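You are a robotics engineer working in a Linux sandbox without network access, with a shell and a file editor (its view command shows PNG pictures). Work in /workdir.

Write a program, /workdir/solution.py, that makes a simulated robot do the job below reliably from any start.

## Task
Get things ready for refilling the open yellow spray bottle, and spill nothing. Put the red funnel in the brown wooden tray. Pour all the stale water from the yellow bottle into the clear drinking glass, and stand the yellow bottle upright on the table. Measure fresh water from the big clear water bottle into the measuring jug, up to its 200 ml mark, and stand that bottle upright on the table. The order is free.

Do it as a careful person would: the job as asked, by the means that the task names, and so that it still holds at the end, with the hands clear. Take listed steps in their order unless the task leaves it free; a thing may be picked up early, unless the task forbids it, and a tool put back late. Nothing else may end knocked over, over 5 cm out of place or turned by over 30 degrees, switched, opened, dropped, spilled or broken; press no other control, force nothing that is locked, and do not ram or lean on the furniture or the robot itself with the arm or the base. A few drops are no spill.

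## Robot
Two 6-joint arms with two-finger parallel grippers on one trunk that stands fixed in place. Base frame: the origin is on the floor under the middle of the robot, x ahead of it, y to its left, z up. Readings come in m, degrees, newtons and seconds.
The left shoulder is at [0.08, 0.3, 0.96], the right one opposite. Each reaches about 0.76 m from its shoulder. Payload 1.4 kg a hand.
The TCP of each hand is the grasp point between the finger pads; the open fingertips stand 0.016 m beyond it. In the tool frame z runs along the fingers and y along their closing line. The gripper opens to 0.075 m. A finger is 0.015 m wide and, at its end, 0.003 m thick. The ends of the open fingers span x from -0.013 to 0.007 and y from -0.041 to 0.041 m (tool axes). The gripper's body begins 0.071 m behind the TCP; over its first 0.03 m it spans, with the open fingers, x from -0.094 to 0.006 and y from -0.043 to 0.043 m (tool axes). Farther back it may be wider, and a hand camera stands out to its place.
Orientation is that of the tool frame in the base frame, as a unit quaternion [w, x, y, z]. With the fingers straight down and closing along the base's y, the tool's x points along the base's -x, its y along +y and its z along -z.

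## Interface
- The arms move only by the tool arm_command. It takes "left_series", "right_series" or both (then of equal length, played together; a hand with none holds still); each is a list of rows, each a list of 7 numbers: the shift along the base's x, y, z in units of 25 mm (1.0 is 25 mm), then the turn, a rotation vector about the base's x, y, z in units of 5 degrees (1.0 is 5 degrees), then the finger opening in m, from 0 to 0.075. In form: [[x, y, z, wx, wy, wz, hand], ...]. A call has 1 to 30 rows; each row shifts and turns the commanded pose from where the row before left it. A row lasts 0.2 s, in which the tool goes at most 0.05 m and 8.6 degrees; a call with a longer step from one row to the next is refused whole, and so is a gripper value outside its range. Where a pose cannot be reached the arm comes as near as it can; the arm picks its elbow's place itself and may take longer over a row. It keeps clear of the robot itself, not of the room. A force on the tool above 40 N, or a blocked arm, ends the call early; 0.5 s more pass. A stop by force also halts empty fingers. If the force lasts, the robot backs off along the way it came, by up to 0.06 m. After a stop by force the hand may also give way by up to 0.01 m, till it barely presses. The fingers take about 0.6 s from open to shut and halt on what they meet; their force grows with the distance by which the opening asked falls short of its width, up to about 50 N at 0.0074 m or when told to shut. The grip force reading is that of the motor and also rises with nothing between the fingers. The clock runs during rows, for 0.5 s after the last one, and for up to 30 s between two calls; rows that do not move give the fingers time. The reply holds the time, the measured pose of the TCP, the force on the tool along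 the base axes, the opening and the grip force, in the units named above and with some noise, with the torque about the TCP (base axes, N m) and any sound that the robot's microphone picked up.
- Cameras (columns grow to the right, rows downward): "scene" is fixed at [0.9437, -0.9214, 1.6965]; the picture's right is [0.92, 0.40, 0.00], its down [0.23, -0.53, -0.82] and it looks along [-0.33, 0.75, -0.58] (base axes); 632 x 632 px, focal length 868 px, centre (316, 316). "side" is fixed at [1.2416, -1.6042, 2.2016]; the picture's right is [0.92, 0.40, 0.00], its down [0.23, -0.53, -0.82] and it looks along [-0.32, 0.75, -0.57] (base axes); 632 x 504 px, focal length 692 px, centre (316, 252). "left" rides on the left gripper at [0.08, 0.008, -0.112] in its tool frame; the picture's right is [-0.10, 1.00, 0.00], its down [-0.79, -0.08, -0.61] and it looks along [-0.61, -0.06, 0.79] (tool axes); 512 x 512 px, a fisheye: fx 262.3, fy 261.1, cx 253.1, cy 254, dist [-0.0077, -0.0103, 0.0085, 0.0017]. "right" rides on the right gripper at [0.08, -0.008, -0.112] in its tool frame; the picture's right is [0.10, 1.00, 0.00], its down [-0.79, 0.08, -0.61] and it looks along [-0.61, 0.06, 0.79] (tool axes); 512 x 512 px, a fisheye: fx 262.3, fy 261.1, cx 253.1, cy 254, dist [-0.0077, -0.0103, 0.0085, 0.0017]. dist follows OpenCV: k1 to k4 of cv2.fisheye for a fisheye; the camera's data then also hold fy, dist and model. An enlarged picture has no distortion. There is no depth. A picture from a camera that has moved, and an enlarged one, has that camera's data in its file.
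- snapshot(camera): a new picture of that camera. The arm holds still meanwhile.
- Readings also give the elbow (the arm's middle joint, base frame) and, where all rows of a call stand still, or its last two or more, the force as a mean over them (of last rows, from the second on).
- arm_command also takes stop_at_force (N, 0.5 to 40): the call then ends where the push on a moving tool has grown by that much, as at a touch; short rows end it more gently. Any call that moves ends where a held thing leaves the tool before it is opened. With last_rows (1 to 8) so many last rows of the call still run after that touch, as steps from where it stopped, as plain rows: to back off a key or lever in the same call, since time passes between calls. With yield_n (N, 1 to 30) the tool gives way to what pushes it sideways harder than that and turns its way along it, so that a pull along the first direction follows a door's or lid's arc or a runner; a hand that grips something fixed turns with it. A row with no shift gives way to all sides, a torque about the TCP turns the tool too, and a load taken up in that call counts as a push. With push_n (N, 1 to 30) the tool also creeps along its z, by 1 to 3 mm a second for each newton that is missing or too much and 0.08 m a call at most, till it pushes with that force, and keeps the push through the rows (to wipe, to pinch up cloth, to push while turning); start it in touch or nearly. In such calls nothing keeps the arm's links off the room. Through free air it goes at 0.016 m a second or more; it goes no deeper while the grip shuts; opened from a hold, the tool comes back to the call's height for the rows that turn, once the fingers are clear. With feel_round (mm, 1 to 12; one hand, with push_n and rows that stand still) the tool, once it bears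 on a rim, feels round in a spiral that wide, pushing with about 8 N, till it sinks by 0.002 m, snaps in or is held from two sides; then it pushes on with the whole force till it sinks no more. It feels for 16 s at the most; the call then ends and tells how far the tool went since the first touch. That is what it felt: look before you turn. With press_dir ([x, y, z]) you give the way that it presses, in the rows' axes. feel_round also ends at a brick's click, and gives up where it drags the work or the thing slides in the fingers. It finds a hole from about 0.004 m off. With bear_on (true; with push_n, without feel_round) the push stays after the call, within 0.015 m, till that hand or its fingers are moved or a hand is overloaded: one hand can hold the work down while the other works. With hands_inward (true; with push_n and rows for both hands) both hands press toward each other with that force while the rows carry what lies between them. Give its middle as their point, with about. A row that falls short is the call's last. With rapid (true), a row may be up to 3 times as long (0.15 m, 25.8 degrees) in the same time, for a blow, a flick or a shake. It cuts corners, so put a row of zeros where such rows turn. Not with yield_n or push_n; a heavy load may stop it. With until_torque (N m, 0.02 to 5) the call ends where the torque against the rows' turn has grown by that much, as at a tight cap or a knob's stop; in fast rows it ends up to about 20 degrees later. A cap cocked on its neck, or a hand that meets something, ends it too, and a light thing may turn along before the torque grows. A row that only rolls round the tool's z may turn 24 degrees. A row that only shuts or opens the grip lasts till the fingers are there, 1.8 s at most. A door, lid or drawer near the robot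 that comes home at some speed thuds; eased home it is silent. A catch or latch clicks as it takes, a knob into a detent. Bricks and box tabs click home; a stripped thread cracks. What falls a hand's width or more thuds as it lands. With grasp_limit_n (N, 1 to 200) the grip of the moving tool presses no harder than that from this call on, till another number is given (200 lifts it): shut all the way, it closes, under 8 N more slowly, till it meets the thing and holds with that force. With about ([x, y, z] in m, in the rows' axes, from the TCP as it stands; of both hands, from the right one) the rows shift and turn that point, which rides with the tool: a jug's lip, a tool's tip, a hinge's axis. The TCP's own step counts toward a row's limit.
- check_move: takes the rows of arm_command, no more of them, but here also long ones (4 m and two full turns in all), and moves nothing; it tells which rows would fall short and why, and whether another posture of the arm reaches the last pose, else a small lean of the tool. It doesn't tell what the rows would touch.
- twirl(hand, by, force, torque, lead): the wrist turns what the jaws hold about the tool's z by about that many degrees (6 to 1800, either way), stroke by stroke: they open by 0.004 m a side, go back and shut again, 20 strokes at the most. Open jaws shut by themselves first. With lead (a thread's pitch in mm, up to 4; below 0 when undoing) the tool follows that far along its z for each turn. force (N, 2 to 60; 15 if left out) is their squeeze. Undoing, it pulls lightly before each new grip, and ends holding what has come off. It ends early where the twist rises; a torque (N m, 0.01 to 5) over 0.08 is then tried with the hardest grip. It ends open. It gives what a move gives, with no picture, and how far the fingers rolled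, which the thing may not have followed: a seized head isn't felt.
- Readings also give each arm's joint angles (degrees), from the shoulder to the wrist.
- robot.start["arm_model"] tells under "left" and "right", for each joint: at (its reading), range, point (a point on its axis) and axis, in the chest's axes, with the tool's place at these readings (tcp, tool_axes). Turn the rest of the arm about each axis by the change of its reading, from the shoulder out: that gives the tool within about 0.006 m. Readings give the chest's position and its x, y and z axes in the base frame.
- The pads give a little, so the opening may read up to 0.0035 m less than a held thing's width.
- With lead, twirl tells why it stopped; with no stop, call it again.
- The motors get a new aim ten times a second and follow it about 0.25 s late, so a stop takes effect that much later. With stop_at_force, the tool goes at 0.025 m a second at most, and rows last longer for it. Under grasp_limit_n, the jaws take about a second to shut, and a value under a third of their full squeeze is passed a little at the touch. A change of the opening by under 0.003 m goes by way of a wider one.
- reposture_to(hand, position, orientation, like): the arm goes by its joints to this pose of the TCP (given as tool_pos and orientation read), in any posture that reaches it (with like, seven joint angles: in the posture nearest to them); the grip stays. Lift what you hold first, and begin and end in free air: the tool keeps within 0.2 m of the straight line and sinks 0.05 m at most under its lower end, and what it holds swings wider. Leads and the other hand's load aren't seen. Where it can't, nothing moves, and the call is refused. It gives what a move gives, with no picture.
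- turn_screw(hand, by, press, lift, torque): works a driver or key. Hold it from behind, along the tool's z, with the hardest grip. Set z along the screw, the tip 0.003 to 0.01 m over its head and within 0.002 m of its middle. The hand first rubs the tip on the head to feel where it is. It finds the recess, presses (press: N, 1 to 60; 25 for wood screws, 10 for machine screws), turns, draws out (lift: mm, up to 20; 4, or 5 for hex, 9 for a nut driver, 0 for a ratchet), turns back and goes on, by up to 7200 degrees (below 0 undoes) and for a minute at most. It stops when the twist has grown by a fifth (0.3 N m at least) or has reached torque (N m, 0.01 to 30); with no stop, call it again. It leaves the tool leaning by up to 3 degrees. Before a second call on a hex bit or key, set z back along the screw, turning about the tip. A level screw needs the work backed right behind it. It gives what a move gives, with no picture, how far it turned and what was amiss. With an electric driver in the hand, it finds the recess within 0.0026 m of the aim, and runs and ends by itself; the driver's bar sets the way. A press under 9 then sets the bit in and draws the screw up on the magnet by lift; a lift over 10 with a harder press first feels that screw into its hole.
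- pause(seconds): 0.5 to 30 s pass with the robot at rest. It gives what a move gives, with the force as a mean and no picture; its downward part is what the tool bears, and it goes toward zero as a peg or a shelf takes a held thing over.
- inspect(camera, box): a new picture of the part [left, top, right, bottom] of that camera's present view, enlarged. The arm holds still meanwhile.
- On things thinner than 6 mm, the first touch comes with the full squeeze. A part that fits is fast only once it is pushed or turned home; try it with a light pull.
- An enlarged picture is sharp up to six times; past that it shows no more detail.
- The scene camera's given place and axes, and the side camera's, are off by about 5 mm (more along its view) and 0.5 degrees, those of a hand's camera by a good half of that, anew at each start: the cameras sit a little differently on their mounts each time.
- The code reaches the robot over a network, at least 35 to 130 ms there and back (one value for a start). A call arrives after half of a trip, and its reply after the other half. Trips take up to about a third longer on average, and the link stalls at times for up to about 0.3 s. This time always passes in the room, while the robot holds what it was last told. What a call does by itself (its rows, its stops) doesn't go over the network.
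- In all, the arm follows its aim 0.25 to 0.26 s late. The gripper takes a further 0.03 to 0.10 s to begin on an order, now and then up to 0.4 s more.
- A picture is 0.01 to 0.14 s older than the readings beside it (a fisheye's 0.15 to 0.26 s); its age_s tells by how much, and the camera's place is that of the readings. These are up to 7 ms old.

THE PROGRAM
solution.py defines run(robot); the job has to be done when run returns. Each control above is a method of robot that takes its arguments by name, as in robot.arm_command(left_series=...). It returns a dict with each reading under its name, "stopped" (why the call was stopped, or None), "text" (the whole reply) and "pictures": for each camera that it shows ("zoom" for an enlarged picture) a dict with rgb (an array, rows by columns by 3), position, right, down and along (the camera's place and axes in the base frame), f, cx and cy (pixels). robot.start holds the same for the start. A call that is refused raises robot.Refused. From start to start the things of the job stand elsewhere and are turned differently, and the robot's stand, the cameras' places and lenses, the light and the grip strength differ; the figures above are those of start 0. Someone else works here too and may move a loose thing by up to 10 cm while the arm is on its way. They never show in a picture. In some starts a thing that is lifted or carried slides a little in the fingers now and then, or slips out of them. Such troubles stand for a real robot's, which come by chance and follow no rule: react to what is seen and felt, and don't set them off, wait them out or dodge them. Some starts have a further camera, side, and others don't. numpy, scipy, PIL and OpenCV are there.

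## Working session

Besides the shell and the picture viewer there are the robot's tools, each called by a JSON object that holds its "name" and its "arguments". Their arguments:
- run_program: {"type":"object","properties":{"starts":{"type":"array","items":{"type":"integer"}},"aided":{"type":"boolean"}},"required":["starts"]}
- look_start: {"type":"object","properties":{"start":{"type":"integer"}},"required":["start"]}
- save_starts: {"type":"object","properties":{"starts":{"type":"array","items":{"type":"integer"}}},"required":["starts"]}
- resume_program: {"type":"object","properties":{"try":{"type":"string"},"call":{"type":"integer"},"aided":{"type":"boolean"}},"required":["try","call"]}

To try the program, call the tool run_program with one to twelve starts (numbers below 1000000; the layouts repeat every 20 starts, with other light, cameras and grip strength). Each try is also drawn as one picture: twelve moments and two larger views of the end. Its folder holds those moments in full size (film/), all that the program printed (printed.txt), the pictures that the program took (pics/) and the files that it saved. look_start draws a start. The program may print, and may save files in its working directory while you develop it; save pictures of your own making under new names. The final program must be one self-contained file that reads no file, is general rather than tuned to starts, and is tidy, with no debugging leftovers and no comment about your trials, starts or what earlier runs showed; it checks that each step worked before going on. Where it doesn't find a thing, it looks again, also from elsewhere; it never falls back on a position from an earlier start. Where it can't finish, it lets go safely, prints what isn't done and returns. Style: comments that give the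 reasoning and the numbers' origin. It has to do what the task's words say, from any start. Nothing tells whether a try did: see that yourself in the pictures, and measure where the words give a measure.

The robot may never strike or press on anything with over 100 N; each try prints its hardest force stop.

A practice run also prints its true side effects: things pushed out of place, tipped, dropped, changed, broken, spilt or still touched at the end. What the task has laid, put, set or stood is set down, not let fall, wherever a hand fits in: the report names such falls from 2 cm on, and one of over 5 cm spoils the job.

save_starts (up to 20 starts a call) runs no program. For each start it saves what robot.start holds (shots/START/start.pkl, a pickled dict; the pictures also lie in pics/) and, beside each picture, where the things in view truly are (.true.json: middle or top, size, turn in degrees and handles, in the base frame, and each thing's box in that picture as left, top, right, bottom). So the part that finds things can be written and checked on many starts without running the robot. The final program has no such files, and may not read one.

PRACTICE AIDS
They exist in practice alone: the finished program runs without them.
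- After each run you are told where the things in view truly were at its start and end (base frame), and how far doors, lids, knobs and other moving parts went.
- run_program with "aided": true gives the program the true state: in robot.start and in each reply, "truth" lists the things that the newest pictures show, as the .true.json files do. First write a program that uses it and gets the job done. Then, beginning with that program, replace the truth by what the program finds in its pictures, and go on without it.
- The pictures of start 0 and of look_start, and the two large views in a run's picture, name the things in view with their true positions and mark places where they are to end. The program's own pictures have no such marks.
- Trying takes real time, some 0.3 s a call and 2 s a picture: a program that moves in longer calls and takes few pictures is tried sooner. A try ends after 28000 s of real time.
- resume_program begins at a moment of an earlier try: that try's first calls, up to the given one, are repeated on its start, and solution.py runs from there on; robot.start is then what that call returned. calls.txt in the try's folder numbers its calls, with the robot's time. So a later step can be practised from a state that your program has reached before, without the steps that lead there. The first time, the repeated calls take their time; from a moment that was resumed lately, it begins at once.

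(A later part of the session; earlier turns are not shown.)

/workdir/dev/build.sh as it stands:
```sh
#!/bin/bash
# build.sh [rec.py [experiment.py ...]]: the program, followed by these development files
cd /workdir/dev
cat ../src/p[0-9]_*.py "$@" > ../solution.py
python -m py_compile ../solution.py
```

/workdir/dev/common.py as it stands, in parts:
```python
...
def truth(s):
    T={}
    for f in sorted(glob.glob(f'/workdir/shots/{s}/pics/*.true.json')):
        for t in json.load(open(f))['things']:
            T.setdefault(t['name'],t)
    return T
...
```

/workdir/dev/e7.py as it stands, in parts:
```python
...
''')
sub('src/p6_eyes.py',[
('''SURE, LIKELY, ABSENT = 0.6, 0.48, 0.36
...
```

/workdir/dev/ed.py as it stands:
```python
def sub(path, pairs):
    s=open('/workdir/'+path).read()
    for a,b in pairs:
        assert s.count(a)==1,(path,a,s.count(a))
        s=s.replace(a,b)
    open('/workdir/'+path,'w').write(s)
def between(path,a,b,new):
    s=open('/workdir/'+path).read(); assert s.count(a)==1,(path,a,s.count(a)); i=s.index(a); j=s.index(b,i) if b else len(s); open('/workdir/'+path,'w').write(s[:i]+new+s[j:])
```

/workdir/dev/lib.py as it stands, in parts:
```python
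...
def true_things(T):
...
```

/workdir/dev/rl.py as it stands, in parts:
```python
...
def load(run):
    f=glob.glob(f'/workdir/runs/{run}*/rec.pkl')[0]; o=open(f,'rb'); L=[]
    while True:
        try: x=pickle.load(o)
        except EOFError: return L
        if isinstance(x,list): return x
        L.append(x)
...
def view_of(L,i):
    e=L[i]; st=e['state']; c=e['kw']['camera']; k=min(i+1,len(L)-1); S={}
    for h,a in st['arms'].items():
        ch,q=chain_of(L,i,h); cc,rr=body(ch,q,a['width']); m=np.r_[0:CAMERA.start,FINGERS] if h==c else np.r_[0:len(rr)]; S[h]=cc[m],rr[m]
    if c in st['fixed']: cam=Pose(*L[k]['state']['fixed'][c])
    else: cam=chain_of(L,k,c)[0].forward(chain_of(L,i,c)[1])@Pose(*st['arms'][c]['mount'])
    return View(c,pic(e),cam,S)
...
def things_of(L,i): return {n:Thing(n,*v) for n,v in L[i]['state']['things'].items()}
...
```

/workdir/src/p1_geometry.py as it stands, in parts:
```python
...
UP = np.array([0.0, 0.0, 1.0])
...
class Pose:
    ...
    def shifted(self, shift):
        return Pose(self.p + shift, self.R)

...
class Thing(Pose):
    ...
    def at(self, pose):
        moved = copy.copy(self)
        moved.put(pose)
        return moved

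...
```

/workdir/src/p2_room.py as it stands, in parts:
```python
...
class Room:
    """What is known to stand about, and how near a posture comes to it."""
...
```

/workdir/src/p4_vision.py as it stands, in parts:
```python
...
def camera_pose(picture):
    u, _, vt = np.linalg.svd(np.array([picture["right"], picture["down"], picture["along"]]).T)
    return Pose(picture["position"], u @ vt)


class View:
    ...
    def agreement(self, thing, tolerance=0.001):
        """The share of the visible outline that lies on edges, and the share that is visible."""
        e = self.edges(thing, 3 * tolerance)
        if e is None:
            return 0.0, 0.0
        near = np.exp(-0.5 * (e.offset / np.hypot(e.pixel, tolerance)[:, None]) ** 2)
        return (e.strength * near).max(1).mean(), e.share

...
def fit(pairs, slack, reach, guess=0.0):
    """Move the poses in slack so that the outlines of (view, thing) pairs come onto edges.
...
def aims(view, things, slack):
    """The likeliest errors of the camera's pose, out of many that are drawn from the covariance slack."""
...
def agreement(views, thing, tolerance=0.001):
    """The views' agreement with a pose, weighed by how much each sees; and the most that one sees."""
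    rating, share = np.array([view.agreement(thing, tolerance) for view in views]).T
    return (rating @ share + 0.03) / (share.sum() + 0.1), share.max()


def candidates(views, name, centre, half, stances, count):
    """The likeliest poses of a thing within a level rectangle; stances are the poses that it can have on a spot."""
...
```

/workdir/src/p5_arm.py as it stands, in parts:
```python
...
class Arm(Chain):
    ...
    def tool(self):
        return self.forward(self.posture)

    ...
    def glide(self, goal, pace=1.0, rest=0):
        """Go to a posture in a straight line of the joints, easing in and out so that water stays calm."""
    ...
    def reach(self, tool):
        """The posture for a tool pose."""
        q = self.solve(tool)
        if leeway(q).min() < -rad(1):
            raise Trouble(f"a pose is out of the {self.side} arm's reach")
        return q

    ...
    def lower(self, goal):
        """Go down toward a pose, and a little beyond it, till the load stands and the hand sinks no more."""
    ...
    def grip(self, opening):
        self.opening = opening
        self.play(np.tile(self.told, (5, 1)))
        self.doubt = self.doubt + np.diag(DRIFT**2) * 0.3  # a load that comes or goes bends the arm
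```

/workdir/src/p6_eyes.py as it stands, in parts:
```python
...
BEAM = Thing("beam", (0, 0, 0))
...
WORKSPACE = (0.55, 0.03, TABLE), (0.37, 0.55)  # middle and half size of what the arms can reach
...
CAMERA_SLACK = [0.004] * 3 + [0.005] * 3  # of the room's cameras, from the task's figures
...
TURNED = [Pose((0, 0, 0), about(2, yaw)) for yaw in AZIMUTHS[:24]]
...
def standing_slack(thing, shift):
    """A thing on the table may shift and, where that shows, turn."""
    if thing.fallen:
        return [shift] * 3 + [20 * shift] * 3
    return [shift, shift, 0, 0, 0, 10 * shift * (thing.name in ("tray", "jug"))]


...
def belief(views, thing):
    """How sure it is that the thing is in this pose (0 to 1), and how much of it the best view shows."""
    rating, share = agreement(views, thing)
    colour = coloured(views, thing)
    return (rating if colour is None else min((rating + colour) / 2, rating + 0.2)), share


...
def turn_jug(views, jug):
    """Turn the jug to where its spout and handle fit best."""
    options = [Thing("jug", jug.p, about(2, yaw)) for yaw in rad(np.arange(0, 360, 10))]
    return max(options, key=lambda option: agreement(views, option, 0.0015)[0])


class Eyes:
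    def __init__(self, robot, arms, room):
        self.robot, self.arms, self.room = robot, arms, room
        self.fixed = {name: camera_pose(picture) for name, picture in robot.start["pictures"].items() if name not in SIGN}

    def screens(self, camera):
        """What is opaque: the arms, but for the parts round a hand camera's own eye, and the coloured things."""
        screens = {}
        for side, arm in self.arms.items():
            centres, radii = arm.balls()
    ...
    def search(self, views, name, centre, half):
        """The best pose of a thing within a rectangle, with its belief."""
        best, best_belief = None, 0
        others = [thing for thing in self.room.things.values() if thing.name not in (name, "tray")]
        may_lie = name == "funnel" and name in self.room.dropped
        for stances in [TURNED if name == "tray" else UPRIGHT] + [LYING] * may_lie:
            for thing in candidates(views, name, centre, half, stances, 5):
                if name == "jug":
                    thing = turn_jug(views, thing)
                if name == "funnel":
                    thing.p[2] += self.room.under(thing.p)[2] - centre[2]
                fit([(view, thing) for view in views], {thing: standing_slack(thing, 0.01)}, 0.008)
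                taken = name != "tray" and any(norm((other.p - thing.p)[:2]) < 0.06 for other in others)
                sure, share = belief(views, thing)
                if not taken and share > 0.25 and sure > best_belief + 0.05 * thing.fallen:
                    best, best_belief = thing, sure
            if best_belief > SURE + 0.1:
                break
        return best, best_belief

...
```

```bash
cd /workdir/dev; export OMP_NUM_THREADS=1
python - <<'E'
from ed import *
between('src/p5_arm.py','    def lower(self, goal):','    def grip(self, opening):','''    def lower(self, goal):
        """Go down toward a pose, and a little beyond it, till the load stands and the hand sinks no more.

        The joints' friction alone can hold the hand up for some 15 mm, so a halt well above the goal has to last longer.
        """
        lags = []
        for height in np.arange(self.tool.p[2] - goal.p[2] - 0.004, -0.028, -0.004):
            self.glide(self.reach(goal.shifted(UP * height)), rest=1)
            left = self.tool.p[2] - goal.p[2]
            lags.append(left - height)
            if lags[-1] > lags[0] + (0.005 if left < 0.005 else 0.018) and lags[-1] > lags[-2] + 0.0025:
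                return

''')
E
cat > t9.py <<'E'
from rl import *
import sys
runs=sorted(glob.glob('/workdir/runs/02[34]_start*')+glob.glob('/workdir/runs/03[01]_start*'))
for r in runs:
    run=os.path.basename(r); s=int(run.split('start')[1])
    f=open(r+'/rec.pkl','rb'); L=[]
    for _ in range(40): L.append(pickle.load(f))
    tru=true_things(truth(s%20))['tray']
    k=next(i for i,e in enumerate(L) if e['state'] and e['tag'].startswith('take'))
    idx=[i for i in range(1,k) if L[i]['name']=='snapshot' and L[i]['kw']['camera'] in ('scene','side')][:len(L[k]['state']['fixed'])]
    views=[]
    for i in idx:
        v=view_of(L,i); v.camera=camera_pose(v.lens); views.append(v)
        g=aims(v,[BEAM],np.diag(np.square(CAMERA_SLACK)))[0]; fit([(v,BEAM)],{v.camera:CAMERA_SLACK},.005,g)
    c=candidates(views,'tray',*WORKSPACE,TURNED,5); out=[]
    for t in c[:1]:
        for d in (0,.012,-.012):
            x=t.at(t.shifted(t.R[:,1]*d)); fit([(v,x) for v in views],{x:standing_slack(x,.01)},.008)
            out.append('%.2f %s'%(belief(views,x)[0],((x.p-tru.p)[:2]*1000).round()))
    est=things_of(L,k)['tray']
    print(run,len(views),'was',((est.p-tru.p)[:2]*1000).round(),'|',' | '.join(out),flush=True)
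E
timeout 560 python t9.py
```

```text
023_start40 1 was [-0.  1.] | 0.78 [-0.  1.] | 0.58 [10. 12.] | 0.58 [-8. -7.]
023_start41 1 was [-2. -2.] | 0.77 [-1. -0.] | 0.77 [-1. -0.] | 0.59 [-12.  -0.]
023_start42 2 was [-0. -2.] | 0.69 [-1. -3.] | 0.70 [-1. -3.] | 0.54 [-13.  -3.]
023_start43 1 was [-0. -5.] | 0.71 [ 0. -6.] | 0.71 [ 0. -6.] | 0.44 [-10.  -6.]
023_start46 1 was [ 1. -1.] | 0.83 [ 0. -1.] | 0.83 [ 0. -1.] | 0.58 [-12.  -1.]
023_start48 1 was [-1.  4.] | 0.76 [2. 5.] | 0.74 [3. 5.] | 0.69 [1. 5.]
023_start49 2 was [0. 1.] | 0.65 [-0.  4.] | 0.52 [ 1. 18.] | 0.46 [-13.  -8.]
023_start53 1 was [-1. -2.] | 0.81 [-0. -2.] | 0.81 [-0. -2.] | 0.43 [-20.  -2.]
024_start44 1 was [-1. -1.] | 0.71 [-3. -0.] | 0.61 [11.  0.] | 0.54 [-15.   0.]
024_start45 2 was [0. 0.] | 0.69 [ 0. -0.] | 0.69 [ 0. -0.] | 0.45 [-11.  -0.]
024_start47 1 was [-1.  0.] | 0.77 [-4.  2.] | 0.58 [8. 2.] | 0.53 [-15.   2.]
024_start50 2 was [-0. -2.] | 0.72 [-2. -1.] | 0.72 [-2. -1.] | 0.48 [-14.  -1.]
024_start51 2 was [ 0. -1.] | 0.81 [-1. -1.] | 0.81 [-1. -1.] | 0.53 [-13.  -1.]
024_start52 2 was [-0. -3.] | 0.77 [-2. -1.] | 0.62 [11. -1.] | 0.55 [-13.  -1.]
024_start54 2 was [1. 2.] | 0.74 [-0.  3.] | 0.52 [4. 3.] | 0.47 [-13.   2.]
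024_start55 2 was [-0. -2.] | 0.74 [ 0. -1.] | 0.58 [12. -1.] | 0.54 [-15.  -1.]
024_start56 2 was [-1. -2.] | 0.78 [-1. -1.] | 0.78 [-1. -1.] | 0.56 [-11.  -1.]
024_start57 2 was [-0.  0.] | 0.77 [-1. -0.] | 0.39 [15. -0.] | 0.43 [ -2. -16.]
024_start58 2 was [ 1. -2.] | 0.82 [ 1. -1.] | 0.55 [ 6. -2.] | 0.48 [-11.  -1.]
024_start59 1 was [-2. -2.] | 0.84 [-2. -1.] | 0.84 [-2. -1.] | 0.57 [-12.  -2.]
030_start60 2 was [-0. -1.] | 0.70 [-0. -1.] | 0.52 [12. 12.] | 0.48 [-8. -9.]
030_start61 1 was [-2. -2.] | 0.74 [ 0. -0.] | 0.75 [ 0. -0.] | 0.43 [-20.  -0.]
030_start62 1 was [1. 2.] | 0.67 [4. 3.] | 0.42 [26.  3.] | 0.67 [4. 3.]
030_start63 1 was [-1. -5.] | 0.75 [-1. -6.] | 0.71 [11. -5.] | 0.48 [-13.  -6.]
030_start64 2 was [-0. -1.] | 0.57 [-1. -3.] | 0.56 [-1. -3.] | 0.45 [-15.  -4.]
030_start65 2 was [-1. -4.] | 0.67 [-2. -5.] | 0.67 [-2. -5.] | 0.52 [-13.  -5.]
030_start66 1 was [ 1. -0.] | 0.74 [-1. -0.] | 0.75 [ 9. -0.] | 0.27 [-19.  -1.]
030_start67 2 was [-0. -0.] | 0.69 [ 0. -1.] | 0.69 [ 0. -1.] | 0.52 [-11.  -1.]
030_start68 1 was [ 0. -4.] | 0.75 [-2. -5.] | 0.54 [11. -4.] | 0.76 [-2. -5.]
030_start75 1 was [-2. -1.] | 0.82 [-1. -2.] | 0.60 [12. -2.] | 0.61 [-12.  -2.]
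030_start77 2 was [ 1. -1.] | 0.72 [ 1. -1.] | 0.46 [8. 6.] | 0.49 [ -8. -10.]
030_start79 1 was [-1.  1.] | 0.85 [-2.  1.] | 0.82 [9. 1.] | 0.63 [-13.   1.]
031_start69 2 was [-0. -1.] | 0.60 [ 3. -1.] | 0.53 [12.  8.] | 0.46 [-10. -13.]
031_start70 2 was [-1. -3.] | 0.77 [ 1. -3.] | 0.77 [ 1. -3.] | 0.51 [-10.  -3.]
031_start71 1 was [-0.  2.] | 0.83 [0. 2.] | 0.52 [5. 1.] | 0.56 [-11.   2.]
031_start72 2 was [-1. -1.] | 0.59 [0. 1.] | 0.58 [1. 2.] | 0.41 [-11.   1.]
031_start73 1 was [-0. -2.] | 0.81 [ 1. -2.] | 0.57 [15. -2.] | 0.81 [ 1. -2.]
031_start74 2 was [2. 1.] | 0.75 [ 2. -0.] | 0.75 [ 2. -0.] | 0.52 [-10.  -0.]
031_start76 1 was [-0. -2.] | 0.79 [-0. -1.] | 0.69 [12. -1.] | 0.49 [-11.  -0.]
031_start78 1 was [ 1. -3.] | 0.75 [ 2. -2.] | 0.74 [12. -1.] | 0.28 [-16.  -2.]
031_start81 1 was [11. -2.] | 0.60 [11. -3.] | 0.68 [17. -3.] | 0.82 [ 1. -3.]
031_start82 1 was [12. -1.] | 0.71 [13. -1.] | 0.49 [24. -1.] | 0.81 [ 2. -1.]
031_start86 1 was [-3. -1.] | 0.79 [-2. -1.] | 0.79 [-2. -1.] | 0.56 [-13.  -1.]
031_start95 1 was [-3. -2.] | 0.75 [-5. -2.] | 0.52 [15. -1.] | 0.58 [-16.  -2.]
```

```bash
cd /workdir/dev; export OMP_NUM_THREADS=1
python - <<'E'
from ed import *
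sub('src/p6_eyes.py',[('''class Eyes:
''','''def shift_tray(views, tray):
    """Its shadow and the inner edge of its rim run 12 mm beside the tray's outline, and may have been taken for it."""
    options = [tray.at(tray.shifted(tray.R[:, 1] * way)) for way in (0, 0.012, -0.012)]
    for option in options:
        fit([(view, option) for view in views], {option: standing_slack(option, 0.01)}, 0.008)
    return max(options, key=lambda option: agreement(views, option)[0] + 0.05 * (option is options[0]))


class Eyes:
'''),
('''                    thing = turn_jug(views, thing)
                if name == "funnel":
''','''                    thing = turn_jug(views, thing)
                if name == "tray":
                    thing = shift_tray(views, thing)
                if name == "funnel":
''')])
E
cat > t10.py <<'E'
from rl import *
import sys,time
runs=sorted(glob.glob('/workdir/runs/02[34]_start*')+glob.glob('/workdir/runs/03[01]_start*'))
for r in runs:
    run=os.path.basename(r); s=int(run.split('start')[1])
    f=open(r+'/rec.pkl','rb'); L=[]
    for _ in range(40): L.append(pickle.load(f))
    tru=true_things(truth(s%20))['tray']
    k=next(i for i,e in enumerate(L) if e['state'] and e['tag'].startswith('take'))
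    idx=[i for i in range(1,k) if L[i]['name']=='snapshot' and L[i]['kw']['camera'] in ('scene','side')][:len(L[k]['state']['fixed'])]
    views=[]
    for i in idx:
        v=view_of(L,i); v.camera=camera_pose(v.lens); views.append(v)
        g=aims(v,[BEAM],np.diag(np.square(CAMERA_SLACK)))[0]; fit([(v,BEAM)],{v.camera:CAMERA_SLACK},.005,g)
    E=Eyes.__new__(Eyes); E.room=Room(); t0=time.time()
    x,b=E.search(views,'tray',*WORKSPACE)
    print(run,len(views),'%.2f'%b,((x.p-tru.p)[:2]*1000).round(),'%.1fs'%(time.time()-t0),flush=True)
E
timeout 560 python t10.py | column -c 200
```

```text
bash: column: command not found
Traceback (most recent call last):
  File "/workdir/dev/t10.py", line 17, in <module>
    print(run,len(views),'%.2f'%b,((x.p-tru.p)[:2]*1000).round(),'%.1fs'%(time.time()-t0),flush=True)
    ~~~~~^^^^^^^^^^^^^^^^^^^^^^^^^^^^^^^^^^^^^^^^^^^^^^^^^^^^^^^^^^^^^^^^^^^^^^^^^^^^^^^^^^^^^^^^^^^^
BrokenPipeError: [Errno 32] Broken pipe
Exception ignored on flushing sys.stdout:
BrokenPipeError: [Errno 32] Broken pipe
```

```bash
cd /workdir/dev; export OMP_NUM_THREADS=1; timeout 560 python t10.py | paste - - -
```

```text
023_start40 1 0.78 [-0.  1.] 1.7s	023_start41 1 0.77 [-1. -0.] 1.8s	023_start42 2 0.69 [-1. -3.] 3.4s
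023_start43 1 0.71 [ 0. -6.] 2.0s	023_start46 1 0.83 [ 0. -1.] 1.8s	023_start48 1 0.76 [2. 5.] 1.7s
023_start49 2 0.65 [-0.  4.] 3.5s	023_start53 1 0.81 [-0. -2.] 1.6s	024_start44 1 0.71 [-3. -0.] 1.9s
024_start45 2 0.69 [ 0. -0.] 3.4s	024_start47 1 0.77 [-4.  2.] 2.2s	024_start50 2 0.72 [-2. -1.] 3.4s
024_start51 2 0.81 [-1. -1.] 3.7s	024_start52 2 0.77 [-2. -1.] 3.3s	024_start54 2 0.74 [-0.  3.] 3.1s
024_start55 2 0.74 [ 0. -1.] 3.2s	024_start56 2 0.78 [-1. -1.] 3.2s	024_start57 2 0.77 [-1. -0.] 3.5s
024_start58 2 0.82 [ 1. -1.] 3.6s	024_start59 1 0.84 [-2. -1.] 1.6s	030_start60 2 0.71 [-0. -1.] 2.9s
030_start61 1 0.75 [ 0. -0.] 1.7s	030_start62 1 0.67 [4. 3.] 1.5s	030_start63 1 0.75 [-1. -6.] 1.7s
030_start64 2 0.57 [-1. -4.] 2.9s	030_start65 2 0.66 [-2. -5.] 2.9s	030_start66 1 0.74 [-1. -0.] 1.8s
030_start67 2 0.69 [ 0. -1.] 3.3s	030_start68 1 0.76 [-2. -5.] 1.9s	030_start75 1 0.82 [-1. -2.] 1.5s
030_start77 2 0.72 [ 1. -1.] 3.6s	030_start79 1 0.85 [-2.  1.] 1.5s	031_start69 2 0.60 [ 3. -1.] 3.4s
031_start70 2 0.77 [ 1. -3.] 3.1s	031_start71 1 0.83 [0. 2.] 1.8s	031_start72 2 0.58 [0. 1.] 3.4s
031_start73 1 0.81 [ 1. -2.] 1.9s	031_start74 2 0.75 [ 2. -0.] 3.3s	031_start76 1 0.79 [-0. -1.] 1.7s
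031_start78 1 0.75 [ 2. -2.] 1.8s	031_start81 1 0.82 [ 1. -3.] 1.7s	031_start82 1 0.81 [ 2. -1.] 1.9s
031_start86 1 0.79 [-2. -1.] 2.0s	031_start95 1 0.75 [-5. -2.] 1.4s	
```

```bash
cd /workdir; export OMP_NUM_THREADS=1; dev/build.sh; timeout 550 python dev/fake2.py 3 2>&1 | tail -12; cp -r src bak_src_2100; dev/build.sh rec.py
```

```text
Trouble: the water was not seen to come to rest in the glass.
Done: putting the funnel in the tray.
Done: emptying the yellow bottle into the glass and standing it up.
Done: measuring 200 ml into the jug and standing the big bottle up.
The jug holds about 200 ml.
355.1999999999951 269
```

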